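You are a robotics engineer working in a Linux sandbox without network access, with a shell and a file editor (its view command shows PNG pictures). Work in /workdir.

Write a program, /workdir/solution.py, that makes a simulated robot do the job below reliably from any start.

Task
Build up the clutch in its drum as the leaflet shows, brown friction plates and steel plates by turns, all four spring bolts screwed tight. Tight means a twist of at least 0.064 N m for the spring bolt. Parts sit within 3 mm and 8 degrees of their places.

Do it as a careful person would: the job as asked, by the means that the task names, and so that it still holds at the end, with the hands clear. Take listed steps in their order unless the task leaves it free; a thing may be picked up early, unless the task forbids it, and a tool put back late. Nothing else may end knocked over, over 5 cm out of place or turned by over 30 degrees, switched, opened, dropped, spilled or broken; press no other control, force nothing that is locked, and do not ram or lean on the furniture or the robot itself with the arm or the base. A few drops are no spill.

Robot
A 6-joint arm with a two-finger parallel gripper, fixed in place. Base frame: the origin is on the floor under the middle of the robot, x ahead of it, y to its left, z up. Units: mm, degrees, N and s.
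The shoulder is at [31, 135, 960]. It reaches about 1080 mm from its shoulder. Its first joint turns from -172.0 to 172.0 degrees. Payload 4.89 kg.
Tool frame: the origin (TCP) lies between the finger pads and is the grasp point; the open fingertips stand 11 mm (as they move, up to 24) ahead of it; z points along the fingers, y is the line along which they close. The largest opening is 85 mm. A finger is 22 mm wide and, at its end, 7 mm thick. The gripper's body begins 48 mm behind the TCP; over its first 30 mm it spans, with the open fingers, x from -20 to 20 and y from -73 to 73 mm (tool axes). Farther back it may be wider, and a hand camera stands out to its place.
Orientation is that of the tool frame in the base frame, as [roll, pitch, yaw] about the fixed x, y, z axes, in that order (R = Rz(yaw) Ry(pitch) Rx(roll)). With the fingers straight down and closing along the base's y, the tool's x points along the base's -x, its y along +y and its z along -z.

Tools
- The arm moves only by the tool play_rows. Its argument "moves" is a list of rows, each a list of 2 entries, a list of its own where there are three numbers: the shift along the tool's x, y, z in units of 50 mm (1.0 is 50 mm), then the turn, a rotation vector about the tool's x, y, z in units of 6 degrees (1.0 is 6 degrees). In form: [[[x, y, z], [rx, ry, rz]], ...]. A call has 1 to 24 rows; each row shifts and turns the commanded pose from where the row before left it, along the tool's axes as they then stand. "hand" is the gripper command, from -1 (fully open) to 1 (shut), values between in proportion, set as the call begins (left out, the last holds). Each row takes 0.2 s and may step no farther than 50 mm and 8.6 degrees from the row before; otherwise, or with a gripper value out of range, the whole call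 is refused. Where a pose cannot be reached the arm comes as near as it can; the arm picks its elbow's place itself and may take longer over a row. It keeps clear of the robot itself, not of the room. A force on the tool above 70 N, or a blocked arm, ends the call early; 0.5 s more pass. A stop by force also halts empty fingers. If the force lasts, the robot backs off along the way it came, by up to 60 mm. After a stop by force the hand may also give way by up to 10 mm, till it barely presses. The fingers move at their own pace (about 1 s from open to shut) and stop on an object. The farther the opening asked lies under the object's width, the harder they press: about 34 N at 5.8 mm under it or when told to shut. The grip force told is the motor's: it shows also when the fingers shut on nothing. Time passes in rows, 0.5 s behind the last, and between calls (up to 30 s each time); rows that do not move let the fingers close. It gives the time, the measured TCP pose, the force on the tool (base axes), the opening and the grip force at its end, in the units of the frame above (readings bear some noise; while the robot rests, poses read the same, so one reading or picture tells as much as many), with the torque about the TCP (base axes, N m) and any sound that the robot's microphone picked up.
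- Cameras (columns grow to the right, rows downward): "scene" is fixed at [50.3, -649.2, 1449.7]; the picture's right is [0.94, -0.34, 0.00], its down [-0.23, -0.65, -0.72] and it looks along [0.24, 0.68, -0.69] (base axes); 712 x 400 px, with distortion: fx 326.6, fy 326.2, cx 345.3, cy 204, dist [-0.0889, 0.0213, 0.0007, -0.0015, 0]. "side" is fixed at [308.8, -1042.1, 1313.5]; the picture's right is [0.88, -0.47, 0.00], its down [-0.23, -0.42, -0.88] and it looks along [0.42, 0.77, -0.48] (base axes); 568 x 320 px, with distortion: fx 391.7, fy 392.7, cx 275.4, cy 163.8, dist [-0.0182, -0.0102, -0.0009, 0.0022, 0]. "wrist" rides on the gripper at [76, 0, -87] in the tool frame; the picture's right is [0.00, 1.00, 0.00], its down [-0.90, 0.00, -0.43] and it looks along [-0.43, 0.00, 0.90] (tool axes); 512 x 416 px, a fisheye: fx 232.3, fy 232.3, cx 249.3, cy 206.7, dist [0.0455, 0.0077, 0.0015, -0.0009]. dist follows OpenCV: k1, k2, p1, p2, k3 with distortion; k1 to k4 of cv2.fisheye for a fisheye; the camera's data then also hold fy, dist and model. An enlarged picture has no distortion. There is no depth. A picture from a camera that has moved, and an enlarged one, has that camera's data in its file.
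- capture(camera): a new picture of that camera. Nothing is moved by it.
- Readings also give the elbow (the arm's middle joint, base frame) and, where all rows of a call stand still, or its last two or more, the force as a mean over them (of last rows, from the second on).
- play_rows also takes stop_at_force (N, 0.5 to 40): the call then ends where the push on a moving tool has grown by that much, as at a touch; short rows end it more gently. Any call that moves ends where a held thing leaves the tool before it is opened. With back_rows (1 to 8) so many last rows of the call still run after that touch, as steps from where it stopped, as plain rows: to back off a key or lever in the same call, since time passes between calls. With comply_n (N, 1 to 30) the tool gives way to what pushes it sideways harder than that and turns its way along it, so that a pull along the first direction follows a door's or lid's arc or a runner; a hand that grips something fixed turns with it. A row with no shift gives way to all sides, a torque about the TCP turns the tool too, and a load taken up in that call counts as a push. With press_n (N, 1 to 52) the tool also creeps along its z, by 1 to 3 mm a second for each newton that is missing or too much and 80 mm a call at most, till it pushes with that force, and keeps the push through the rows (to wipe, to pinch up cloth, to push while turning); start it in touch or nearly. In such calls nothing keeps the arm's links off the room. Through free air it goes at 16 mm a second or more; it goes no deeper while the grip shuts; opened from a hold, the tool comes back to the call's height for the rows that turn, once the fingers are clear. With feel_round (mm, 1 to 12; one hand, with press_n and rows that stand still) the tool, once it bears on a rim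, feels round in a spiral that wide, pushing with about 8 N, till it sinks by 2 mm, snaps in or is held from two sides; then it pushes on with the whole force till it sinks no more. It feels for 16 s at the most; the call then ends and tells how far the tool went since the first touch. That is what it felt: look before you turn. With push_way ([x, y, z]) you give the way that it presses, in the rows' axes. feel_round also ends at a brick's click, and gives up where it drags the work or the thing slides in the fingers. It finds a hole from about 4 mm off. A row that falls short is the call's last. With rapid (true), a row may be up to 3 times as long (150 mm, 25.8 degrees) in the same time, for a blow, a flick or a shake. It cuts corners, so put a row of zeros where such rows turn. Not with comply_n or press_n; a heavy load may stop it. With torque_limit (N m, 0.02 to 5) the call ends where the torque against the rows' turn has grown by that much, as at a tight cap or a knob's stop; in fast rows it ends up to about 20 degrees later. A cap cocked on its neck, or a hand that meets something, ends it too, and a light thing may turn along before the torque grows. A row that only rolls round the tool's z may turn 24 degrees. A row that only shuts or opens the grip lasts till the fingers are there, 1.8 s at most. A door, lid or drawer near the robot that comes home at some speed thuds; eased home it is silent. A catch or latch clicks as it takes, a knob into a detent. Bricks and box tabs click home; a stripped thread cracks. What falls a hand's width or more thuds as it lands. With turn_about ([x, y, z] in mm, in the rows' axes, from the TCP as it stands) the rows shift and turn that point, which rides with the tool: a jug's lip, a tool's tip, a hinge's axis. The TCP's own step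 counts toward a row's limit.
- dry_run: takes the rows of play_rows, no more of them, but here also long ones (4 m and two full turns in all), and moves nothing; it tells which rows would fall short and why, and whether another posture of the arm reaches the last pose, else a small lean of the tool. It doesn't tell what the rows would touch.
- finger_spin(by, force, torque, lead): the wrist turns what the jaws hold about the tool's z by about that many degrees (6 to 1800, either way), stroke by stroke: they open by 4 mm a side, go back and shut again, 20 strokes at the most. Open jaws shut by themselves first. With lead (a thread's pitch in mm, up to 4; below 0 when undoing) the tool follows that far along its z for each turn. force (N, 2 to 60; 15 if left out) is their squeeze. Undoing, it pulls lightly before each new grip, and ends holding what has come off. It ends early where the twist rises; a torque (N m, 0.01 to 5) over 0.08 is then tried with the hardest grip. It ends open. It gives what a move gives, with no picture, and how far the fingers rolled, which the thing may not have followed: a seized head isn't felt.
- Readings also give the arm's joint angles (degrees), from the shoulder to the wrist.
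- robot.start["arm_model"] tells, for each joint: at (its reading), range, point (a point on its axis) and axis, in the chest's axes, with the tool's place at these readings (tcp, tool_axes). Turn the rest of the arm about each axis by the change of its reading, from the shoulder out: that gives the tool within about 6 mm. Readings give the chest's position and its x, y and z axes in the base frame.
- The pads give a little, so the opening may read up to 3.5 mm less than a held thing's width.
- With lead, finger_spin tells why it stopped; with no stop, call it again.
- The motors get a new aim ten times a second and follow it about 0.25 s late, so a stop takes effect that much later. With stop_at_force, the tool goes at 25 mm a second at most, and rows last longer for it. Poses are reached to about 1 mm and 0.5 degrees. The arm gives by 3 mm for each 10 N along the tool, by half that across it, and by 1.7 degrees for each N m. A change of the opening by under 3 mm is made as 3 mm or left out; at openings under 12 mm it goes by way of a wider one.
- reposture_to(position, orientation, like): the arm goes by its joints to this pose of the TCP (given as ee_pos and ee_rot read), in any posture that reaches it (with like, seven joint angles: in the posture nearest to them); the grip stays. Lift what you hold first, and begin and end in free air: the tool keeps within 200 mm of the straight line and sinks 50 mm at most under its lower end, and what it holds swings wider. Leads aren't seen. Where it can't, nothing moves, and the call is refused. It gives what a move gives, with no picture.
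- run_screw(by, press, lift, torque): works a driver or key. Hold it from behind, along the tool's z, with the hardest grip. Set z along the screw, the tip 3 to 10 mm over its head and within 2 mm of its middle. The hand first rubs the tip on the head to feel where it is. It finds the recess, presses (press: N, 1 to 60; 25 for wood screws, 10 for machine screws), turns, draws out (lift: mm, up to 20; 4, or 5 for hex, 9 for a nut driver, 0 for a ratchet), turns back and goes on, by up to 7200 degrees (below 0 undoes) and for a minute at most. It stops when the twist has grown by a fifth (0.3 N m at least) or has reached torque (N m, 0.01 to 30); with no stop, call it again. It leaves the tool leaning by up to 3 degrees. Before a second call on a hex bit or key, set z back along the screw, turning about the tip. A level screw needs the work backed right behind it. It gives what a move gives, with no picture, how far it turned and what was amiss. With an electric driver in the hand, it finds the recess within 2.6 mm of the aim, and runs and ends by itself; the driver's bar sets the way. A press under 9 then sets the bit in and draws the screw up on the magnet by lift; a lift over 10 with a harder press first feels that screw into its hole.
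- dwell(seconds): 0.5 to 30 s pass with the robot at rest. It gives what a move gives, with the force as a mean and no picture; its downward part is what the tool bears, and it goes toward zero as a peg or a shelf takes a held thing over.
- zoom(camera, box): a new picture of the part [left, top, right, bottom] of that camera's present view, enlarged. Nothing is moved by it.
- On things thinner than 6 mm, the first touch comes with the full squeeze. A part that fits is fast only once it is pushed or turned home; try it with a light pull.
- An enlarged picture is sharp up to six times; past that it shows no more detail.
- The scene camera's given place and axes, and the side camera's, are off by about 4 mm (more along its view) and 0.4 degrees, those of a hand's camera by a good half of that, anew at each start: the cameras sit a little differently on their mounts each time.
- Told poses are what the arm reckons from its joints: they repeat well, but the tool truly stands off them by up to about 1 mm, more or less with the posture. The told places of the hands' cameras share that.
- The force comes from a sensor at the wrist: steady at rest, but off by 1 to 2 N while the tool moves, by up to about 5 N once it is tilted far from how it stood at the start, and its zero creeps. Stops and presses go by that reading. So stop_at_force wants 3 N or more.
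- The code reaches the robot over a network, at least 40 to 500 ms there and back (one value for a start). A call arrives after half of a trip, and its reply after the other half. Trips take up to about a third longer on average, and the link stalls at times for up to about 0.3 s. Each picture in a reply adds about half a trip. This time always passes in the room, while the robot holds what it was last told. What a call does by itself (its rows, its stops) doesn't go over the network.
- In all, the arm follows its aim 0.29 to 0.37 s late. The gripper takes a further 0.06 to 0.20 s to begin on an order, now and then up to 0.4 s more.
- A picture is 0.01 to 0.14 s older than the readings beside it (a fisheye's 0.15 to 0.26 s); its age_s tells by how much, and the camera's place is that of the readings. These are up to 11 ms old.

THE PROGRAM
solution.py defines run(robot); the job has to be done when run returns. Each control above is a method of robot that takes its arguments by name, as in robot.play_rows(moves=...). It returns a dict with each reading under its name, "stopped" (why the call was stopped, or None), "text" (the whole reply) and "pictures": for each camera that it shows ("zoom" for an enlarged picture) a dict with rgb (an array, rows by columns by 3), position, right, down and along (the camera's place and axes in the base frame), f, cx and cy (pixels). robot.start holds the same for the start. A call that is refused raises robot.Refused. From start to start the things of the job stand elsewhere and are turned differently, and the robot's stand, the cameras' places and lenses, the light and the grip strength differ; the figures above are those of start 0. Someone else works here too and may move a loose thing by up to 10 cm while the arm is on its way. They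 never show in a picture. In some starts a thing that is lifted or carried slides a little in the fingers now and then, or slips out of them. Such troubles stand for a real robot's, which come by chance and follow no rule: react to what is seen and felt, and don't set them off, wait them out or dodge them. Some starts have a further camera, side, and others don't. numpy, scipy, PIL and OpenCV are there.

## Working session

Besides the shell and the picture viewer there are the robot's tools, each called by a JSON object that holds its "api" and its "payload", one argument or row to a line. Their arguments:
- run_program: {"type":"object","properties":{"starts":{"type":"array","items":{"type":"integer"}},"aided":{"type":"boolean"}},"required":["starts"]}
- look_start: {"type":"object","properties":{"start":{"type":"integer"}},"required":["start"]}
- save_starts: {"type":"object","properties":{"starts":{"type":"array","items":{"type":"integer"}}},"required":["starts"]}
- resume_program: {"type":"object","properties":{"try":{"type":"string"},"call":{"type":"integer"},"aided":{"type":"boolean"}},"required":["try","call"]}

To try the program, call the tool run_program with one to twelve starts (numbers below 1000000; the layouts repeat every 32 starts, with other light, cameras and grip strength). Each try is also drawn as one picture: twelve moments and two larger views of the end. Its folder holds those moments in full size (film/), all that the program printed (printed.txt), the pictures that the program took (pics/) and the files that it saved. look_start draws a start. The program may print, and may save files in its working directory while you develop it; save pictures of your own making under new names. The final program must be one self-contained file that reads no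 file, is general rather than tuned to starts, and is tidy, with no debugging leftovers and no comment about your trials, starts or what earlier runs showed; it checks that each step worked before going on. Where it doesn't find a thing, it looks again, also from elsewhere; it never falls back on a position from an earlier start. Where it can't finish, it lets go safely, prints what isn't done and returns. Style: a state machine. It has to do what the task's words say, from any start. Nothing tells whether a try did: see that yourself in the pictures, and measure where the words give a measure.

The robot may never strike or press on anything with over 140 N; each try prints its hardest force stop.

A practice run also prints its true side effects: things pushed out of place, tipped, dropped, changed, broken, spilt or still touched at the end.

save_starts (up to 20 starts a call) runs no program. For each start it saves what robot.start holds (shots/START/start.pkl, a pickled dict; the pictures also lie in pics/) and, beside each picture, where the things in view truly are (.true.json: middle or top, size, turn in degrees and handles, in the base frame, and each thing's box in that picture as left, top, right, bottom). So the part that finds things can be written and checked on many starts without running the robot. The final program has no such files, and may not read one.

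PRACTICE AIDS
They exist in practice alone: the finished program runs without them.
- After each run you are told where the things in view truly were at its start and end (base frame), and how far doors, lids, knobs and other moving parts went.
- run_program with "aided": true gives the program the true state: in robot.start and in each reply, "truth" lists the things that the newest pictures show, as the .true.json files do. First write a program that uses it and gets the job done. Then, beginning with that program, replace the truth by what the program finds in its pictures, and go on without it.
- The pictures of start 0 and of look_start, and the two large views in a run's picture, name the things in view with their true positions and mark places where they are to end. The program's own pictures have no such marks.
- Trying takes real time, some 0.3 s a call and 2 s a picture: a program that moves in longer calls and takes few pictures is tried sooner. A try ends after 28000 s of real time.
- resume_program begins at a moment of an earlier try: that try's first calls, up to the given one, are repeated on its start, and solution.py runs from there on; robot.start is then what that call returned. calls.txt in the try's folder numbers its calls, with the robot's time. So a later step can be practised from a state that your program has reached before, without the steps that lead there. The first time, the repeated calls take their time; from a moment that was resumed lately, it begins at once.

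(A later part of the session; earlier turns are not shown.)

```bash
        return list(rim_grips(shape, range(0, 360, 30), within(40 if direct else 44, 2), 66.8, 72))
    if shape is HUB:
        return list(shaft_grips(range(45, 360, 90), [0] if direct else within(24, 8), 40, 63.6, 0, [(0, 12), (4, 4)]))
    if shape is PRESSURE:
        grips = shaft_grips(range(0, 360, 90) if direct else every, [0] if direct else within(32, 4), 16, 20.8, 0, [(0, 8), (1, 5)])
        return [grip for grip in grips if not direct or abs(grip.tool.p[:2]).max() < 1]
    if shape is SPRING:
        leans = within(56, 8) if direct else [lean for lean in within(120, 15) if abs(lean) >= 60]
        grips = list(shaft_grips(every, leans, 15 if direct else 11, 19, 15, [(0, 5.5), (3, 3), (8, 1.5)]))
        if not direct:
            for closing, room in itertools.product(every, (9, 5)):
                for end in (-90, 90):
                    grip = Grip(14 + (9 - room) / 2, 0, 0, 0, 0, 4, SPRING_LENGTH, room, 18)
                    grip.tool = Pose(shape.middle, about_z(closing) @ turn([end, 0, 0])) @ grip.tool
                    grips.append(grip)
        return grips
    by_flange = list(shaft_grips(every, within(40, 8) if direct else within(120, 8), SHANK + 1.25, 21, 0, [(0, 4.5), (3, 3)], 8))
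    if not direct:
        return by_flange
    by_head = [grip for closing in every
               for grip in shaft_grips([closing], within(12, 6), 20, HEAD_WIDTH, 0, [(0, 3.5 - 1), (3, 1.5)], abs(wrap(closing - 30, 60)) / 6)]
    return by_head + by_flange


class Surroundings:
    """The things round a place, as the hand might run into them."""

    def __init__(self, arm, bench, p, but=None):
        self.arm, self.top = arm, bench.top
        points = np.vstack([thing.pose(thing.shape.skin) for thing in bench.near(p, 400, but) + [bench.keep_out]])
        self.tall = points[points[:, 2] > self.top + 22][::8]
        self.points = points[(np.hypot(*(points - p)[:, :2].T) < 190) & (points[:, 2] > self.top + 3)]

    def gap(self, shape, pose):
        """About how much room a thing would have."""
        corners = pose(shape.corners)
        near = ((self.points > corners.min(0) - 6) & (self.points < corners.max(0) + 6)).all(1)
        return min(corners[:, 2].min() - self.top, shape.gap(pose.inv(self.points[near])))

    def room(self, tool, *openings):
        """About how much room the hand would have, with a margin for the camera and the wrist."""
        wrist = np.array(self.arm.posture(tool)[2])
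        least = min(np.linalg.norm(self.tall[:, None] - wrist, axis=2).min(), wrist[:, 2].min() - self.top - RAIL_TOP) - 70
        least = min(least, self.gap(CAMERA_HOUSING, tool) - 2)
        for opening in openings:
            if least > 0:
                least = min(least, self.gap(hand_shape(round(opening)), tool))
        return least


def cheapest(options, room_of, least):
    """Of (cost, ...) options the cheapest, once a lack of room has been added to the cost."""
    best = (np.inf, None)
    for option in sorted(options, key=lambda option: option[0]):
        if option[0] >= best[0]:
            break
        room = room_of(option)
        if room >= least:
            best = min(best, (option[0] + 2.5 * max(0.0, 3.5 - room) ** 2, option), key=lambda item: item[0])
    return best


def posture_cost(arm, tool):
    """What speaks against a tool pose; infinite where the arm can't take it or lift from it."""
    lean = between(-tool.axis, UP)
    if lean > 58 or not arm.reaches(tool.raised(25)):
        return np.inf
    return (lean / 14) ** 2 + abs(arm.posture(tool)[1]) / 90


def plan_grip(arm, bench, part, direct, least=0.8):
    """The best grip on a part as it lies: (cost, grip), or (inf, None)."""
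    surroundings = Surroundings(arm, bench, part.middle, but=part)
    upright = part.pose.inv.R @ UP
    options = []
    for grip in grips_for(part.shape, direct):
        if grip.tool.axis @ upright < -0.55:
            tool = part.pose @ grip.tool
            turned_over = 0.2 * max(0, between(-grip.tool.axis, UP) - 86) if part.shape is BOLT else 0
            options.append((grip.cost + turned_over + posture_cost(arm, tool), grip, tool))

    def room_of(option):
        _, grip, tool = option
        return surroundings.room(tool.raised(3.5 * grip.flush), grip.entry, grip.width)
    cost, option = cheapest(options, room_of, least)
    return cost, option and option[1]


def plan_release(arm, surroundings, grip, in_hand, seats):
    """Of (cost, pose) seats for the held part the one that the hand gets to best: (cost, pose)."""
    options = [(cost + posture_cost(arm, seat @ in_hand.inv), seat) for cost, seat in seats]

    def room_of(option):
        return surroundings.room((option[1] @ in_hand.inv).raised(4 * (grip.inside or grip.width > 30)), grip.release, grip.width)
    cost, option = cheapest(options, room_of, 0.3)
    return cost, option and option[1]
E
cat > src/g_job.py <<'E'

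# ------------------------------------------------------------------ the job

TIGHT = 0.11
THREAD_PITCH = 1.0
TRIES = 10


def log(*items):
    pass


class GiveUp(Exception):
    """The job can't be finished."""


class Job:
    """The state machine: each state is a method that returns the next one."""

    def __init__(self, robot):
        self.robot = robot
        self.arm = Arm(robot)
        self.camera = Camera(self.arm)
        self.bench = None
        self.part = None        # the thing that is being moved
        self.aside = False      # whether it is only being moved out of the way, or to a better place
        self.grip = None
        self.in_hand = None     # its pose in the tool's axes, while it is held
        self.seat = None        # the pose in which it is to be let go
        self.bare_top = []      # places where the hub has stood
        self.tries = 0

    # -- moving and looking

    def lowest(self, tool):
        """Height of the lowest point of the hand and its load."""
        things = [Thing(hand_shape(round(self.arm.opening)), tool), Thing(CAMERA_HOUSING, tool)]
        if self.in_hand:
            things.append(Thing(self.part.shape, tool @ self.in_hand))
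        return min(thing.heights.min() for thing in things)

    def travel(self, goal):
        """Goes to a pose over everything that stands on the way; returns why it stopped early, if it did."""
        arm, ends = self.arm, (self.arm.aim, goal)
        if self.bench:
            way = np.linspace(arm.aim.p, goal.p, 12)
            level_ = 12 + max([self.bench.top + 40] + [thing.heights.max() for p in way for thing in self.bench.near(p, 110)])
            ends = [arm.drawn_in(pose.raised(max(0.0, level_ - self.lowest(pose)))) for pose in ends]
        return arm.move(*ends, goal, settle=2)

    def pointing_at(self, p, distance, yaw=0.0):
        """The pose nearest to upright from which the tool points at a place; yaw counts from straight outward."""
        out = self.arm.outward(p)
        for lean in range(0, 46, 2):
            back = turn(-lean * heading(out + 90)) @ UP
            pose = Pose(p + distance * back, hand_down(out + yaw, back))
            if self.arm.reaches(pose, 8):
                break
        return self.arm.drawn_in(pose)

    def view_from(self, pose, centre, radius):
        if self.bench:
            highest = max([self.bench.top] + [thing.heights.max() for thing in self.bench.near(pose.p, 110)])
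            pose = self.arm.drawn_in(pose.raised(max(0.0, highest + 10 - self.lowest(pose))))
        self.travel(pose)
        return self.camera.look(centre, radius)

    def yaw_of(self, tool):
        """A tool's yaw, counted from straight outward."""
        return wrap(Pose(R=tool.R @ HAND_DOWN).yaw - self.arm.outward(tool.p))

    def scan(self, p, distance=160, radius=125, turned=0):
        """Looks round a place from two sides for all that is missing."""
        yaws = sorted((turned - 70, turned + 70), key=lambda yaw: abs(self.yaw_of(self.arm.aim) - yaw))
        views = [self.view_from(self.pointing_at(p, distance, yaw), p, radius) for yaw in yaws]
        for shape in (HUB, PRESSURE, FRICTION, STEEL, WASHER, SPRING, BOLT, KIT):
            if self.bench.missing(shape) > 0:
                self.bench.discover(shape, views, p, radius)

    # -- the clutch so far

    @property
    def step(self):
        return ORDER[len(self.bench.fitted)]

    def final_pose(self, shape):
        """Where the next part belongs."""
        bench = self.bench
        drum, stack = bench.drum.pose, [thing.shape for thing in bench.fitted]
        if shape in (WASHER, HUB):
            return drum.raised(DRUM_FLOOR + WASHER.height * (shape is HUB))
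        hub = bench.fitted[1].pose
        plates = HUB_FLANGE + sum(plate.height for plate in stack if plate in (FRICTION, STEEL))
        if shape in (SPRING, BOLT):
            z = plates + PRESSURE.outline[0, 2] if shape is SPRING else POST_TOP - SHANK
            return level(hub(POSTS[stack.count(shape)] + UP * z))
        return level(at_height(drum.p if shape is FRICTION else hub.p, hub.p[2] + plates), drum.yaw if shape is FRICTION else hub.yaw)

    def measure_hub(self, views, others):
        """The hub has play on its shaft, so its turn is measured anew whenever it shows."""
        hub = self.bench.fitted[1]
        pose, share = fit(HUB, hub.pose, views, [0.2, 0.2, 0.05, 0.05, 0.05, 3], 2.0, [thing for thing in others if thing is not hub])
        log('hub', pose, share)
        if share > 0.45:
            hub.pose = level(at_height(self.bench.drum.pose.p, hub.pose.p[2]), pose.yaw)

    def seats(self):
        """The poses, with their costs, in which the held part may be let go in the clutch."""
        shape, in_hand = self.part.shape, self.in_hand
        final = self.final_pose(shape)
        hub = self.bench.fitted[1].pose if len(self.bench.fitted) > 1 else None
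        rises = [(0, 0.0)]
        if self.grip.inside:
            tips = (final @ in_hand.inv)(hand_shape(round(self.grip.release)).corners)[:, 2].min()
            rises = [(0, hub.p[2] + HUB_WALL_TOP + 0.6 - tips)]
        elif shape is SPRING:
            rises = [(0, 0.5), (3, 8.0), (6, 15.0)]
        elif shape is BOLT:
            rises = [(0, SHANK - 4.5)]
        step = shape.period if shape in (HUB, FRICTION, STEEL, PRESSURE) else 10
        return [(cost, level(final.p + UP * rise, final.yaw + yaw)) for cost, rise in rises for yaw in range(0, 360, step)]

    def places_aside(self, part):
        """Free places for a part, as (cost, point on the surface)."""
        bench, small = self.bench, part.shape in SMALL
        places = [p + [x, y, 0] for p in self.bare_top for x, y in ((0, 0), (20, 0), (0, 20), (0, -20))[:4 if small else 1]]
        for rack in bench.known(RACK):
            spots = [(0, y, BOARD_TOP) for y in (-100, 0, 100)] if small else itertools.product((-80, 80), (-75, 75), (RAIL_TOP,))
            places += [rack.pose(spot) for spot in spots]
        reach = np.hypot(*part.shape.corners[:, :2].T).max() + (25 if small else 3)
        others = np.vstack([thing.pose(thing.shape.skin[::5]) for thing in bench.things if thing is not part and thing.shape is not RACK])
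        return [(apart(p, part.middle) / 150 + max(0.0, apart(p, self.arm.shoulder) - 800) / 10, p) for p in places
                if np.hypot(*(others - p)[:, :2].T).min() > reach and apart(p, part.middle) > (10 if small else 60)]

    def seats_aside(self, p):
        """Poses in which the held part lies steady at a place, the handier for the next grip the cheaper."""
        shape, across = self.part.shape, self.arm.outward(p) + 90
        closing = bearing(self.in_hand.R[1]) - 90
        seats = []
        for cost, tilt in {SPRING: ((0, 0), (0, 180), (12, 90)), BOLT: ((0, 58), (15, 114))}.get(shape, ((0, 0),)):
            for way, spin in itertools.product(range(0, 360, 30), (0, 180) if tilt % 180 else (0,)):
                R = about_z(across + way) @ turn([0, tilt, 0]) @ about_z(spin - closing)
                if shape is SPRING and abs(self.in_hand.R[1, 2]) > 0.7:
                    R = R @ about_z(closing - bearing(self.in_hand.R[2]))
                origin = at_height(p - R @ shape.middle, p[2] - (shape.corners @ R[2]).min())
                seats.append((cost + abs(wrap(way, 180)) / 8 * (tilt % 180 > 0), Pose(origin, R)))
        return seats

    # -- states

    def find_drum(self):
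        self.arm.set_hand(FULL_OPENING)
        for distance, way in itertools.product((780, 600), (-12, -42, 18, -72, 48, 78)):
            centre = self.arm.shoulder + distance * heading(way) - UP * 210
            view = self.view_from(self.pointing_at(centre, 320), centre, 270)
            found = [sighting for rise in range(-80, 81, 20)
                     for sighting in sightings(DRUM, [view], view.on_plane(centre, centre[2] + rise), 230, range(0, 90, 3), 1)]
            for _, base in sorted(found, key=lambda sighting: -sighting[0])[:2]:
                pose, share = identify(DRUM, base(DRUM.middle), [view], [base.R], 12, 40)
                log('drum', way, pose, share)
                if share > FOUND[DRUM]:
                    out = self.arm.outward(pose.p)
                    self.bench = Bench(Thing(DRUM, level(pose.p, out + wrap(pose.yaw - out, 90))))
                    return self.calibrate
        raise GiveUp('the drum was not found')

    def calibrate(self):
        """Measures the drum and the camera's seat on the hand, from four sides and by a touch."""
        arm, drum = self.arm, self.bench.drum
        centre = drum.pose(UP * DRUM_TOP)
        views = [self.view_from(self.pointing_at(centre, 90, yaw), drum.middle + UP * 15, 85) for yaw in (-110, -35, 40, 115)]
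        for slack in (5.0, 1.5):
            start, error = drum.pose, self.camera.error

            def model(x):
                return start.varied([*x[:3], 0, 0, x[3]]), error.varied(x[4:])
            edges = [visible_edges(DRUM, start, view) for view in views]
            x, share = adjust(DRUM, edges, views, model, [8, 8, 8, 2, 3, 3, 3, 0.4, 0.4, 0.4], slack)
            drum.pose, self.camera.error = model(x)
        log('calibrated', drum, self.camera.error, share)
        if share < FOUND[DRUM]:
            raise GiveUp('the drum could not be measured')
        metal = drum.pose(DRUM.skin[DRUM.skin[:, 2] > DRUM_FLOOR - 0.1][::10])
        colours = np.vstack([view.sample(view.image, view.pixels(metal))[view.shows(metal)] for view in views])
        colours = colours[(colours.max(1) < 240) & (colours.min(1) > 50)]
        self.camera.grey = np.median(colours / colours.mean(1, keepdims=True), 0)

        arm.set_hand(45)
        touch = Pose(drum.pose(UP * (DRUM_FLOOR + tip_lead(arm.opening))), hand_down(drum.pose.yaw))
        arm.move(self.pointing_at(touch.p, 70), touch.raised(14))
        if not arm.move(touch.raised(-14), step=2, stop_at_force=4):
            raise GiveUp("the drum's floor was not felt")
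        rise = arm.pose.p[2] - touch.p[2]
        self.camera.error = self.camera.error.shifted(self.camera.mount.R.T @ UP * -rise)
        self.bench = Bench(Thing(DRUM, drum.pose.raised(rise)))
        log('touch', rise, self.bench.drum, self.camera.error, self.camera.grey)
        arm.move(self.pointing_at(centre, 90))
        arm.set_hand(FULL_OPENING)
        return self.survey

    def survey(self):
        """Finds the large things from high up, then the small ones round the drum."""
        bench = self.bench
        frame = bench.drum.pose.raised(RAIL_TOP)
        stations = [frame([-70, y, 0]) for y in (440, 230, 0, -230, -440)]
        views = [self.view_from(self.pointing_at(p, 300), p, 215) for p in stations]
        for shape in (HUB, PRESSURE, FRICTION, STEEL, RACK):
            bench.discover(shape, views, frame([-70, 0, 0]), 520)
        for x, y in ((-165, -70), (-20, -130), (-150, -190), (-130, 70), (-20, 130)):
            if any(bench.missing(shape) for shape in SMALL + (KIT,)):
                self.scan(frame([x, y, 0]))
        log('survey', {shape.name: bench.missing(shape) for shape in FOUND if shape is not DRUM and bench.missing(shape)})
        return self.choose

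    def choose(self):
        """Picks the part that is easiest to take for the next step, or else what has to be moved first."""
        bench = self.bench
        if len(bench.fitted) == len(ORDER):
            return self.finish
        self.tries += 1
        if self.tries > TRIES:
            raise GiveUp(f'the {self.step.name} could not be fitted')
        parts = [thing for thing in bench.loose if thing.shape is self.step]
        if not parts:
            self.part = None
            return self.search
        free = [part for part in parts if not bench.lying_on(part)]
        blocking = [thing for part in parts for thing in bench.lying_on(part) if not bench.lying_on(thing)]
        neighbours = [thing for part in free for thing in bench.near(part.middle, 45, part) if thing in bench.loose]
        for things, aside, least in ((free, False, 0.8), (blocking, True, 0.8), (free, True, 0.8), (neighbours, True, 0.8),
                                     (parts, False, -1.5), (parts + blocking, True, -1.5)):
            plans = [(*self.plan(thing, aside, least), thing) for thing in things]
            cost, self.grip, self.part = min(plans, key=lambda plan: plan[0], default=(np.inf, None, None))
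            if self.grip:
                self.aside = aside
                log('choose', self.part, aside, cost)
                return self.locate
        raise GiveUp(f'there is no room to grip the {self.step.name}')

    def plan(self, part, aside, least):
        if part.shape is SPRING:
            turned = Thing(SPRING, part.pose @ Pose(UP * SPRING_LENGTH, turn([180, 0, 0])))
            plans = [(*plan_grip(self.arm, self.bench, part, not aside, least), part.pose)]
            pose, part.pose = part.pose, turned.pose
            plans.append((*plan_grip(self.arm, self.bench, part, not aside, least), part.pose))
            cost, grip, part.pose = min(plans, key=lambda plan: plan[0])
            return cost, grip
        return plan_grip(self.arm, self.bench, part, not aside, least)

    def locate(self):
        """Measures the chosen part from close by, the last time from where the hand sets out for it."""
        bench, part = self.bench, self.part
        shape, tool = part.shape, part.pose @ self.grip.tool
        self.arm.set_hand(max(self.grip.entry, 60))
        radius = shape.radius + 14
        views = []
        if shape in (SPRING, BOLT):
            yaw = self.yaw_of(tool)
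            views.append(self.view_from(self.pointing_at(part.middle, 90, yaw - 100 * np.sign(yaw + 1e-6)), part.middle, radius))
        views.append(self.view_from(self.arm.drawn_in(tool.shifted(-70 * tool.axis)), part.middle, radius))
        others = bench.in_front(part.middle, part)
        spread = [2, 2, 2, 6, 6, 8] if shape in (SPRING, BOLT) else [2, 2, 2, 2, 2, 3]
        pose, share = fit(shape, part.pose, views, spread, 3.0, others)
        log('locate', part, Thing(shape, pose), share)
        if share < FOUND[shape] + 0.15:
            pose, share = max((pose, share), identify(shape, part.middle, views, resting_turns(shape), 9, 8, others), key=lambda found: found[1])
            log('again', Thing(shape, pose), share)
        if share < FOUND[shape]:
            bench.loose.remove(part)
            return self.search
        part.pose = pose
        cost, self.grip = self.plan(part, self.aside, -1.5)
        if not self.grip or (bench.lying_on(part) and self.tries < TRIES / 2):
            return self.choose
        return self.grasp

    def search(self):
        """Looks for a part, first round where it was last seen, then all over the bench."""
        bench = self.bench
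        shape = self.part.shape if self.part else self.step
        frame = bench.drum.pose.raised(RAIL_TOP)
        last = at_height(self.part.middle, frame.p[2]) if self.part else frame([-165, -70, 0])
        self.arm.set_hand(FULL_OPENING)
        missing = bench.missing(shape)
        distance, radius, pitch = (160, 125, 130) if shape in SMALL else (230, 185, 200)
        stations = [frame([x, y, 0]) for x in np.arange(-250, 101, pitch * 0.85) for y in np.arange(-600, 601, pitch)]
        stations.sort(key=lambda p: apart(p, last))
        spare = any(thing.shape is self.step for thing in bench.loose)
        for turned in (0,) if spare else (0, 60):
            for p in [last] + stations[:6 if spare else None]:
                self.scan(p, distance, radius, turned)
                if bench.missing(shape) < missing:
                    return self.choose
        if spare:
            return self.choose
        raise GiveUp(f'no {shape.name} was found')

    def grasp(self):
        arm, part, grip = self.arm, self.part, self.grip
        tool = part.pose @ grip.tool
        log('grasp', tool, 'lean', between(-tool.axis, UP), 'entry', grip.entry, 'cost', grip.cost, 'flush', grip.flush)
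        arm.set_hand(grip.entry)
        way_in = arm.drawn_in(tool.shifted(-70 * tool.axis))
        if np.linalg.norm(arm.aim.p - way_in.p) > 12 or np.linalg.norm(arm.aim.R - way_in.R) > 0.3:
            self.travel(way_in)
        arm.move(way_in, tool.shifted(-32 * tool.axis))
        stopped = arm.move(tool.raised(-2.5 * grip.flush), step=4, settle=1, stop_at_force=5)
        short = (tool.p - arm.pose.p) @ tool.axis
        log('down', stopped, short, arm.pose.p - tool.p)
        if stopped and short > (3.5 if grip.flush else 2.0):
            arm.move(way_in)
            return self.choose
        if grip.flush:
            arm.move(arm.aim.raised(-1.2 if grip.inside else 0.3))
        arm.set_hand(grip.hold)
        log('gripped', arm.opening, arm.reading['grasp_force'])
        if not grip.inside and abs(arm.opening - grip.width) > 2.6:
            arm.set_hand(grip.entry)
            arm.move(way_in)
            return self.choose
        self.in_hand = arm.pose.inv @ part.pose
        self.in_hand.p[1] -= self.in_hand(part.shape.middle)[1] if part.shape is not BOLT else self.in_hand(UP * 16)[1]
        self.bench.loose.remove(part)
        if part.shape is HUB and part.pose.p[2] < self.bench.top + 3:
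            self.bare_top.append(at_height(part.pose.p, self.bench.top))
        stopped = arm.move(arm.aim.raised(22), step=8)
        return self.dropped if stopped else self.put_aside if self.aside else self.carry

    def dropped(self):
        log('dropped', self.arm.reading['stopped'], self.arm.pose)
        self.part.pose, self.in_hand = self.arm.pose @ self.in_hand, None
        self.arm.rest()
        self.arm.set_hand(self.grip.release)
        self.arm.move(self.arm.drawn_in(self.arm.aim.raised(40)))
        return self.search

    def measure_held(self, view, others=()):
        """Measures the part in the hand; tells whether it is there."""
        shape, small = self.part.shape, self.part.shape in (SPRING, BOLT)
        guess = view.tool @ self.in_hand
        pose, share = fit(shape, guess, [view], [0.7, 0.7, 0.7, 1, 1, 8] if small else [2, 2, 2, 3, 3, 3], 1.5 if small else 3.0, others)
        log('held', shape.name, guess.inv @ pose, share)
        if share < FOUND[shape]:
            return False
        self.in_hand = view.tool.inv @ pose
        return True

    def put_aside(self):
        arm, part = self.arm, self.part
        plans = []
        for cost, p in sorted(self.places_aside(part), key=lambda place: place[0])[:5]:
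            extra, seat = plan_release(arm, Surroundings(arm, self.bench, p), self.grip, self.in_hand, self.seats_aside(p))
            plans.append((cost + extra, seat))
        cost, seat = min(plans, key=lambda plan: plan[0], default=(np.inf, None))
        log('aside', cost, seat)
        seat = seat or part.pose
        tool = seat @ self.in_hand.inv
        if self.travel(arm.drawn_in(tool.raised(35))):
            return self.dropped
        arm.move(tool.raised(12))
        arm.move(tool.raised(-1.5), step=3, stop_at_force=4)
        part.pose = arm.pose @ self.in_hand
        self.let_go()
        self.bench.loose.append(part)
        return self.choose

    def let_go(self):
        arm = self.arm
        arm.set_hand(self.grip.release)
        self.in_hand = None
        arm.move(arm.drawn_in(arm.aim.shifted(-30 * arm.aim.axis)), step=10)

    def carry(self):
        """Brings the part over its place in the clutch."""
        bench = self.bench
        surroundings = Surroundings(self.arm, bench, bench.drum.middle)
        cost, self.seat = plan_release(self.arm, surroundings, self.grip, self.in_hand, self.seats())
        log('carry', cost, self.seat)
        if not self.seat:
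            return self.put_aside
        highest = max(thing.heights.max() for thing in [bench.drum] + bench.fitted)
        over = Pose(at_height(self.seat.p, highest + (16 if self.part.shape in (SPRING, BOLT) else 10)), self.seat.R)
        return self.dropped if self.travel(over @ self.in_hand.inv) else self.align

    def align(self):
        """Measures the held part and its place in one picture, so that the arm's own errors drop out."""
        arm, bench, shape = self.arm, self.bench, self.part.shape
        held = Thing(shape, arm.pose @ self.in_hand)
        on_post = shape in (SPRING, BOLT)
        view = self.camera.look(held.pose.p, 34) if on_post else self.camera.look(held.pose.p - UP * 15, 78)
        clutch = [bench.drum] + bench.fitted
        if not self.measure_held(view, clutch):
            return self.dropped
        held.pose = view.tool @ self.in_hand
        if on_post:
            guess = level(at_height(self.seat.p, bench.fitted[1].pose.p[2] + POST_TOP))
            pose, share = fit(POST, guess, [view], [1.5, 1.5, 0.1, 0.1, 0.1, 0.1], 2.0, [held])
        else:
            guess = bench.drum.pose
            pose, share = fit(DRUM, guess, [view], [1, 1, 0.3, 0.1, 0.1, 0.2], 1.5, bench.fitted + [held])
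        shift = (pose.p - guess.p) * [1, 1, 0] * (share > 0.4)
        log('place', pose.p - guess.p, share)
        seat = min((seat for _, seat in self.seats()), key=lambda seat: np.linalg.norm(seat.R - self.seat.R) + abs(seat.p[2] - self.seat.p[2]) / 100)
        self.seat = seat.shifted(shift)
        return self.insert

    def insert(self):
        arm, shape = self.arm, self.part.shape
        goal = self.seat @ self.in_hand.inv
        arm.move(Pose(at_height(goal.p, arm.aim.p[2] - 3), goal.R), settle=2)
        goal = goal.shifted((arm.aim.p - arm.pose.p) * [1, 1, 0])
        beyond = 1.0 if shape in (WASHER, HUB, PRESSURE) else 0.0
        stopped = arm.move(goal.raised(-beyond), step=3, settle=1, stop_at_force=8)
        short = arm.pose.p[2] - goal.p[2]
        log('insert', stopped, short, arm.pose.p - goal.p, arm.force)
        if short > 1.8:
            self.press_home(goal)
        self.part.pose = arm.pose @ self.in_hand
        self.let_go()
        return self.verify

    def press_home(self, goal):
        """Feels for the way in when the part has met a rim."""
        arm = self.arm
        way = (arm.aim.R.T @ -UP).tolist()
        arm.reading = self.robot.play_rows(moves=[STILL] * 2, press_n=8, feel_round=3, push_way=way)
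        arm.rest()
        log('felt', arm.pose.p - goal.p, arm.force)
        if arm.pose.p[2] - goal.p[2] > 1.0:
            arm.move(Pose(at_height(arm.aim.p, goal.p[2]), arm.aim.R), step=2, stop_at_force=12)
        log('felt on', arm.pose.p - goal.p, arm.force)

    def look_into_drum(self, centre, radius, yaws):
        return [self.view_from(self.pointing_at(centre, 75, yaw), centre, radius) for yaw in yaws]

    def verify(self):
        """Checks that the part lies where it belongs."""
        bench, part = self.bench, self.part
        shape = part.shape
        final = self.final_pose(shape)
        expected = Pose(final.p + UP * (SHANK - 4.5) * (shape is BOLT), self.seat.R)
        self.arm.set_hand(60)
        yaw = float(np.clip(self.yaw_of(self.arm.aim), -100, 100))
        top = at_height(bench.drum.pose.p, max(final.p[2], bench.top + DRUM_TOP))
        views = self.look_into_drum(top, 52 if shape in (SPRING, BOLT) else 72, [yaw, yaw - 100 * np.sign(yaw + 1e-6)])
        others = [bench.drum] + bench.fitted
        if shape is BOLT:
            pose, share = identify(BOLT, expected(BOLT.middle), views, resting_turns(BOLT)[:5], 3, 5, others)
        else:
            pose, share = fit(shape, expected, views, [1.5, 1.5, 2, 2, 2, 3], 2.0, others)
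        off = pose(shape.middle) - expected(shape.middle)
        log('verify', shape.name, off, pose.tilt, wrap(pose.yaw - expected.yaw), share)
        slack = {SPRING: (2.6, 2.5, 8), BOLT: (3.0, 3.0, 12)}.get(shape, (2.8, 1.5, 2))
        if share > FOUND[shape] - 0.1 and np.hypot(*off[:2]) < slack[0] and abs(off[2]) < slack[1] and pose.tilt < slack[2]:
            part.pose = pose if shape is BOLT else level(final.p, pose.yaw)
            if len(bench.fitted) > 1:
                self.measure_hub(views, others + [part])
            if shape is BOLT:
                return self.screw
            bench.fitted.append(part)
            self.tries = 0
            return self.choose
        raise GiveUp('not seated')

    def screw(self):
        arm, bench, bolt = self.arm, self.bench, self.part
        post = self.final_pose(BOLT)
        yaw = arm.outward(post.p) + wrap(bolt.pose.yaw + 30 - arm.outward(post.p), 60)
        tool = Pose(at_height(post.p, bolt.pose.p[2] + FLANGE_TOP + 1.8 + tip_lead(HEAD_WIDTH)), hand_down(yaw))
        arm.set_hand(HEAD_WIDTH + 9)
        self.travel(tool.raised(25))
        tool = tool.shifted((arm.aim.p - arm.pose.p) * [1, 1, 0])
        stopped = arm.move(tool, step=3, settle=1, stop_at_force=5)
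        log('on head', stopped, arm.pose.p - tool.p)
        for _ in range(4):
            arm.reading = self.robot.finger_spin(by=1200, force=20, torque=TIGHT, lead=THREAD_PITCH)
            log('spin', arm.reading['stopped'], arm.reading['fingers rolled'], arm.pose.p - tool.p, arm.reading['text'][-200:])
            if arm.reading['stopped']:
                break
        arm.rest()
        arm.move(arm.aim.raised(25), step=10)
        arm.set_hand(60)
        top = post(BOLT.middle)
        views = self.look_into_drum(top, 45, [-50, 50])
        pose, share = identify(BOLT, top, views, resting_turns(BOLT)[:5], 2, 8, [bench.drum] + bench.fitted)
        log('screwed', pose(BOLT.middle) - top, pose.tilt, share)
        bolt.pose = level(post.p, pose.yaw)
        self.measure_hub(views, [bench.drum, bolt] + bench.fitted)
        bench.fitted.append(bolt)
        self.tries = 0
        return self.choose

    def finish(self):
        self.travel(self.pointing_at(self.bench.drum.pose([-150, 0, 0]), 300))
        print('The clutch is built up and its four bolts are tight.')


def run(robot):
    job = Job(robot)
    state = job.find_drum
    while state:
        state = state()
E
cat > dev/t_surv.py <<'E'
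Job.choose=lambda self: None
E
cat dev/t_dev.py dev/t_surv.py > dev/t_tmp.py; dev/build.sh t_tmp.py; sed -i 's/^def replay(run,until=1e9,quiet=False):/def replay(run,until=1e9,quiet=False):/' dev/replay.py; python3 -m pyflakes solution.py 2>/dev/null | head
```

```text
(no output)
```

{"api": "run_program", "payload": {
  "starts": [0,1,2,3,12,15]
}}

```text
start 0: the program ran to its end; ended at 82 s after 34 calls; force stops 0; side effects: none; picture: runs/012_start0/film.png
truly, at the start (base frame, mm): bronze thrust washer middle [610.0, -236.0, 758.0], turned -90.0 degrees; clutch hub middle [626.0, -127.0, 765.0], turned -94.0 degrees; brown friction plate middle [692.0, 204.0, 759.0], turned -98.0 degrees; steel plate middle [826.0, -452.0, 758.0], turned -85.0 degrees; brown friction plate middle [669.0, 56.0, 759.0], turned -88.0 degrees; steel plate middle [821.0, -602.0, 758.0], turned -71.0 degrees; brown friction plate middle [850.0, 180.0, 759.0], turned -78.0 degrees; steel plate middle [661.0, -597.0, 758.0], turned -57.0 degrees; brown friction plate middle [828.0, 32.0, 759.0], turned -68.0 degrees; pressure plate middle [792.0, -446.0, 769.0], turned 18.0 degrees; blue clutch spring middle [719.0, -252.0, 760.0], turned 173.0 degrees; blue clutch spring middle [759.0, -274.0, 759.0], turned 72.0 degrees; blue clutch spring middle [813.0, -329.0, 751.0], turned 178.0 degrees; blue clutch spring middle [655.0, -326.0, 760.0], turned -90.0 degrees; spring bolt middle [655.0, -236.0, 765.0], turned -90.0 degrees; spring bolt middle [655.0, -281.0, 765.0], turned -90.0 degrees
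truly, at the end (base frame, mm): bronze thrust washer middle [610.0, -236.0, 758.0], turned -90.0 degrees; clutch hub middle [626.0, -127.0, 765.0], turned -94.0 degrees; brown friction plate middle [692.0, 204.0, 759.0], turned -98.0 degrees; steel plate middle [826.0, -452.0, 758.0], turned -85.0 degrees; brown friction plate middle [669.0, 56.0, 759.0], turned -88.0 degrees; steel plate middle [821.0, -602.0, 758.0], turned -71.0 degrees; brown friction plate middle [850.0, 180.0, 759.0], turned -78.0 degrees; steel plate middle [661.0, -597.0, 758.0], turned -57.0 degrees; brown friction plate middle [828.0, 32.0, 759.0], turned -68.0 degrees; pressure plate middle [792.0, -446.0, 769.0], turned 18.0 degrees; blue clutch spring middle [719.0, -252.0, 760.0], turned 173.0 degrees; blue clutch spring middle [759.0, -274.0, 759.0], turned 72.0 degrees; blue clutch spring middle [813.0, -329.0, 751.0], turned 178.0 degrees; blue clutch spring middle [655.0, -326.0, 760.0], turned -90.0 degrees; spring bolt middle [655.0, -236.0, 765.0], turned -90.0 degrees; spring bolt middle [655.0, -281.0, 765.0], turned -90.0 degrees

start 1: the program ran to its end; ended at 94 s after 42 calls; force stops 0; side effects: none; picture: runs/012_start1/film.png
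truly, at the start (base frame, mm): bronze thrust washer middle [610.0, -236.0, 758.0], turned -90.0 degrees; clutch hub middle [602.0, -144.0, 765.0], turned 179.0 degrees; brown friction plate middle [674.0, 188.0, 759.0], turned -79.0 degrees; steel plate middle [822.0, -456.0, 758.0], turned -66.0 degrees; brown friction plate middle [703.0, 41.0, 759.0], turned -69.0 degrees; steel plate middle [867.0, -599.0, 758.0], turned -52.0 degrees; brown friction plate middle [831.0, 219.0, 759.0], turned -59.0 degrees; steel plate middle [714.0, -646.0, 758.0], turned -38.0 degrees; brown friction plate middle [860.0, 72.0, 759.0], turned -49.0 degrees; pressure plate middle [687.0, -502.0, 767.0], turned 6.0 degrees; blue clutch spring middle [777.0, -134.0, 759.0], turned 126.0 degrees; blue clutch spring middle [731.0, -279.0, 755.0], turned 88.0 degrees; blue clutch spring middle [754.0, -318.0, 751.0], turned 46.0 degrees; blue clutch spring middle [655.0, -326.0, 760.0], turned -90.0 degrees; spring bolt middle [689.0, -205.0, 752.0], turned -180.0 degrees; spring bolt middle [655.0, -281.0, 765.0], turned -90.0 degrees
truly, at the end (base frame, mm): bronze thrust washer middle [610.0, -236.0, 758.0], turned -90.0 degrees; clutch hub middle [602.0, -144.0, 765.0], turned 179.0 degrees; brown friction plate middle [674.0, 188.0, 759.0], turned -79.0 degrees; steel plate middle [822.0, -456.0, 758.0], turned -66.0 degrees; brown friction plate middle [703.0, 41.0, 759.0], turned -69.0 degrees; steel plate middle [867.0, -599.0, 758.0], turned -52.0 degrees; brown friction plate middle [831.0, 219.0, 759.0], turned -59.0 degrees; steel plate middle [714.0, -646.0, 758.0], turned -38.0 degrees; brown friction plate middle [860.0, 72.0, 759.0], turned -49.0 degrees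; pressure plate middle [687.0, -502.0, 767.0], turned 6.0 degrees; blue clutch spring middle [777.0, -134.0, 759.0], turned 126.0 degrees; blue clutch spring middle [731.0, -279.0, 755.0], turned 88.0 degrees; blue clutch spring middle [754.0, -318.0, 751.0], turned 46.0 degrees; blue clutch spring middle [655.0, -326.0, 760.0], turned -90.0 degrees; spring bolt middle [689.0, -205.0, 752.0], turned -180.0 degrees; spring bolt middle [655.0, -281.0, 765.0], turned -90.0 degrees

start 2: the program ran to its end; ended at 90 s after 38 calls; force stops 0; side effects: none; picture: runs/012_start2/film.png
truly, at the start (base frame, mm): bronze thrust washer middle [599.0, -120.0, 758.0], turned -85.0 degrees; clutch hub middle [653.0, 6.0, 765.0], turned -80.0 degrees; brown friction plate middle [684.0, 341.0, 759.0], turned -88.0 degrees; steel plate middle [835.0, -300.0, 758.0], turned -78.0 degrees; brown friction plate middle [689.0, 191.0, 759.0], turned -78.0 degrees; steel plate middle [848.0, -449.0, 758.0], turned -64.0 degrees; brown friction plate middle [844.0, 346.0, 759.0], turned -68.0 degrees; steel plate middle [688.0, -463.0, 758.0], turned -50.0 degrees; brown friction plate middle [849.0, 196.0, 759.0], turned -58.0 degrees; pressure plate middle [768.0, -328.0, 767.0], turned 148.0 degrees; blue clutch spring middle [688.0, -113.0, 760.0], turned -85.0 degrees; blue clutch spring middle [741.0, -133.0, 759.0], turned 139.0 degrees; blue clutch spring middle [822.0, -173.0, 749.0], turned 10.0 degrees; blue clutch spring middle [651.0, -206.0, 760.0], turned -85.0 degrees; spring bolt middle [644.0, -116.0, 765.0], turned -85.0 degrees; spring bolt middle [647.0, -161.0, 765.0], turned -85.0 degrees
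truly, at the end (base frame, mm): bronze thrust washer middle [599.0, -120.0, 758.0], turned -85.0 degrees; clutch hub middle [653.0, 6.0, 765.0], turned -80.0 degrees; brown friction plate middle [684.0, 341.0, 759.0], turned -88.0 degrees; steel plate middle [835.0, -300.0, 758.0], turned -78.0 degrees; brown friction plate middle [689.0, 191.0, 759.0], turned -78.0 degrees; steel plate middle [848.0, -449.0, 758.0], turned -64.0 degrees; brown friction plate middle [844.0, 346.0, 759.0], turned -68.0 degrees; steel plate middle [688.0, -463.0, 758.0], turned -50.0 degrees; brown friction plate middle [849.0, 196.0, 759.0], turned -58.0 degrees; pressure plate middle [768.0, -328.0, 767.0], turned 148.0 degrees; blue clutch spring middle [688.0, -113.0, 760.0], turned -85.0 degrees; blue clutch spring middle [741.0, -133.0, 759.0], turned 139.0 degrees; blue clutch spring middle [822.0, -173.0, 749.0], turned 10.0 degrees; blue clutch spring middle [651.0, -206.0, 760.0], turned -85.0 degrees; spring bolt middle [644.0, -116.0, 765.0], turned -85.0 degrees; spring bolt middle [647.0, -161.0, 765.0], turned -85.0 degrees

start 3: the program ran to its end; ended at 24 s after 11 calls; force stops 0; side effects: none; picture: runs/012_start3/film.png
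truly, at the start (base frame, mm): bronze thrust washer middle [656.0, -89.0, 758.0], turned -89.0 degrees; clutch hub middle [700.0, 13.0, 765.0], turned -90.0 degrees; brown friction plate middle [743.0, 357.0, 759.0], turned -93.0 degrees; steel plate middle [861.0, -306.0, 758.0], turned -76.0 degrees; brown friction plate middle [735.0, 207.0, 759.0], turned -83.0 degrees; steel plate middle [879.0, -455.0, 758.0], turned -62.0 degrees; brown friction plate middle [903.0, 349.0, 759.0], turned -73.0 degrees; steel plate middle [720.0, -474.0, 758.0], turned -48.0 degrees; brown friction plate middle [895.0, 199.0, 759.0], turned -63.0 degrees; pressure plate middle [790.0, -333.0, 767.0], turned -154.0 degrees; blue clutch spring middle [769.0, -4.0, 749.0], turned 87.0 degrees; blue clutch spring middle [747.0, -132.0, 760.0], turned -89.0 degrees; blue clutch spring middle [866.0, -182.0, 751.0], turned 119.0 degrees; blue clutch spring middle [661.0, -156.0, 760.0], turned -54.0 degrees; spring bolt middle [728.0, -73.0, 761.0], turned -169.0 degrees; spring bolt middle [702.0, -133.0, 765.0], turned -89.0 degrees
truly, at the end (base frame, mm): bronze thrust washer middle [656.0, -89.0, 758.0], turned -89.0 degrees; clutch hub middle [700.0, 13.0, 765.0], turned -90.0 degrees; brown friction plate middle [743.0, 357.0, 759.0], turned -93.0 degrees; steel plate middle [861.0, -306.0, 758.0], turned -76.0 degrees; brown friction plate middle [735.0, 207.0, 759.0], turned -83.0 degrees; steel plate middle [879.0, -455.0, 758.0], turned -62.0 degrees; brown friction plate middle [903.0, 349.0, 759.0], turned -73.0 degrees; steel plate middle [720.0, -474.0, 758.0], turned -48.0 degrees; brown friction plate middle [895.0, 199.0, 759.0], turned -63.0 degrees;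 pressure plate middle [790.0, -333.0, 767.0], turned -154.0 degrees; blue clutch spring middle [769.0, -4.0, 749.0], turned 87.0 degrees; blue clutch spring middle [747.0, -132.0, 760.0], turned -89.0 degrees; blue clutch spring middle [866.0, -182.0, 751.0], turned 119.0 degrees; blue clutch spring middle [661.0, -156.0, 760.0], turned -54.0 degrees; spring bolt middle [728.0, -73.0, 761.0], turned -169.0 degrees; spring bolt middle [702.0, -133.0, 765.0], turned -89.0 degrees
Traceback (most recent call last):
  File "solution.py", line 1622, in run
    try: _run(_LOG['r'])
         ~~~~^^^^^^^^^^^
  File "solution.py", line 1576, in run
    state = state()
  File "solution.py", line 1256, in calibrate
    raise GiveUp('the drum could not be measured')
<run_path>.GiveUp: the drum could not be measured

start 12: the program ran to its end; ended at 74 s after 34 calls; force stops 0; side effects: none; picture: runs/012_start12/film.png
truly, at the start (base frame, mm): bronze thrust washer middle [610.0, -286.0, 758.0], turned -90.0 degrees; clutch hub middle [648.0, -170.0, 765.0], turned -83.0 degrees; brown friction plate middle [666.0, 146.0, 759.0], turned -85.0 degrees; steel plate middle [854.0, -502.0, 758.0], turned -87.0 degrees; brown friction plate middle [679.0, -4.0, 759.0], turned -75.0 degrees; steel plate middle [845.0, -652.0, 758.0], turned -73.0 degrees; brown friction plate middle [825.0, 160.0, 759.0], turned -65.0 degrees; steel plate middle [685.0, -642.0, 758.0], turned -59.0 degrees; brown friction plate middle [838.0, 10.0, 759.0], turned -55.0 degrees; pressure plate middle [746.0, -521.0, 765.0], turned 163.0 degrees; blue clutch spring middle [718.0, -290.0, 760.0], turned 101.0 degrees; blue clutch spring middle [700.0, -331.0, 760.0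], turned -90.0 degrees; blue clutch spring middle [757.0, -366.0, 749.0], turned -178.0 degrees; blue clutch spring middle [655.0, -376.0, 760.0], turned -90.0 degrees; spring bolt middle [645.0, -235.0, 750.0], turned -83.0 degrees; spring bolt middle [655.0, -331.0, 765.0], turned -90.0 degrees
truly, at the end (base frame, mm): bronze thrust washer middle [610.0, -286.0, 758.0], turned -90.0 degrees; clutch hub middle [648.0, -170.0, 765.0], turned -83.0 degrees; brown friction plate middle [666.0, 146.0, 759.0], turned -85.0 degrees; steel plate middle [854.0, -502.0, 758.0], turned -87.0 degrees; brown friction plate middle [679.0, -4.0, 759.0], turned -75.0 degrees; steel plate middle [845.0, -652.0, 758.0], turned -73.0 degrees; brown friction plate middle [825.0, 160.0, 759.0], turned -65.0 degrees; steel plate middle [685.0, -642.0, 758.0], turned -59.0 degrees; brown friction plate middle [838.0, 10.0, 759.0], turned -55.0 degrees; pressure plate middle [746.0, -521.0, 765.0], turned 163.0 degrees; blue clutch spring middle [718.0, -290.0, 760.0], turned 101.0 degrees; blue clutch spring middle [700.0, -331.0, 760.0], turned -90.0 degrees; blue clutch spring middle [757.0, -366.0, 749.0], turned -178.0 degrees; blue clutch spring middle [655.0, -376.0, 760.0], turned -90.0 degrees; spring bolt middle [645.0, -235.0, 750.0], turned -83.0 degrees; spring bolt middle [655.0, -331.0, 765.0], turned -90.0 degrees

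start 15: the program ran to its end; ended at 88 s after 34 calls; force stops 0; side effects: none; picture: runs/012_start15/film.png
truly, at the start (base frame, mm): bronze thrust washer middle [590.0, -259.0, 758.0], turned -82.0 degrees; clutch hub middle [660.0, -137.0, 765.0], turned -96.0 degrees; brown friction plate middle [681.0, 188.0, 759.0], turned -78.0 degrees; steel plate middle [842.0, -471.0, 758.0], turned -83.0 degrees; brown friction plate middle [711.0, 41.0, 759.0], turned -68.0 degrees; steel plate middle [840.0, -621.0, 758.0], turned -70.0 degrees; brown friction plate middle [838.0, 220.0, 759.0], turned -58.0 degrees; steel plate middle [680.0, -619.0, 758.0], turned -56.0 degrees; brown friction plate middle [868.0, 73.0, 759.0], turned -48.0 degrees; pressure plate middle [734.0, -478.0, 765.0], turned 10.0 degrees; blue clutch spring middle [679.0, -247.0, 760.0], turned -82.0 degrees; blue clutch spring middle [727.0, -296.0, 753.0], turned -78.0 degrees; blue clutch spring middle [872.0, -320.0, 751.0], turned -160.0 degrees; blue clutch spring middle [646.0, -342.0, 760.0], turned -82.0 degrees; spring bolt middle [634.0, -253.0, 765.0], turned -82.0 degrees; spring bolt middle [640.0, -298.0, 765.0], turned -82.0 degrees
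truly, at the end (base frame, mm): bronze thrust washer middle [590.0, -259.0, 758.0], turned -82.0 degrees; clutch hub middle [660.0, -137.0, 765.0], turned -96.0 degrees; brown friction plate middle [681.0, 188.0, 759.0], turned -78.0 degrees; steel plate middle [842.0, -471.0, 758.0], turned -83.0 degrees; brown friction plate middle [711.0, 41.0, 759.0], turned -68.0 degrees; steel plate middle [840.0, -621.0, 758.0], turned -70.0 degrees; brown friction plate middle [838.0, 220.0, 759.0], turned -58.0 degrees; steel plate middle [680.0, -619.0, 758.0], turned -56.0 degrees; brown friction plate middle [868.0, 73.0, 759.0], turned -48.0 degrees; pressure plate middle [734.0, -478.0, 765.0], turned 10.0 degrees; blue clutch spring middle [679.0, -247.0, 760.0], turned -82.0 degrees; blue clutch spring middle [727.0, -296.0, 753.0], turned -78.0 degrees; blue clutch spring middle [872.0, -320.0, 751.0], turned -160.0 degrees; blue clutch spring middle [646.0, -342.0, 760.0], turned -82.0 degrees; spring bolt middle [634.0, -253.0, 765.0], turned -82.0 degrees; spring bolt middle [640.0, -298.0, 765.0], turned -82.0 degrees
```

```bash
cd /workdir; ls; wc -l src/*.py dev/*.py; ls runs | tail -20
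```

```text
dev
pics
runs
shots
solution.py
src
start0
   122 src/a_geometry.py
   252 src/b_shapes.py
   135 src/c_arm.py
   279 src/d_vision.py
   138 src/e_bench.py
   148 src/f_grips.py
   502 src/g_job.py
    24 dev/chk.py
    62 dev/ef.py
    44 dev/geo.py
   786 dev/lib.py
    16 dev/m1.py
    23 dev/m2.py
    10 dev/m3.py
    47 dev/m4.py
    27 dev/m5.py
  1576 dev/main.py
    36 dev/off.py
    39 dev/rb.py
    72 dev/replay.py
    49 dev/t_dev.py
     1 dev/t_surv.py
    19 dev/t_survey.py
    50 dev/t_tmp.py
     9 dev/tile.py
  4466 total
004_start0
005_start0
006_start0
007_start0
008_start0
009_start0
010_start1
010_start2
010_start3
010_start4
010_start5
010_start9
011_start0
011_start4
012_start0
012_start1
012_start12
012_start15
012_start2
012_start3
```

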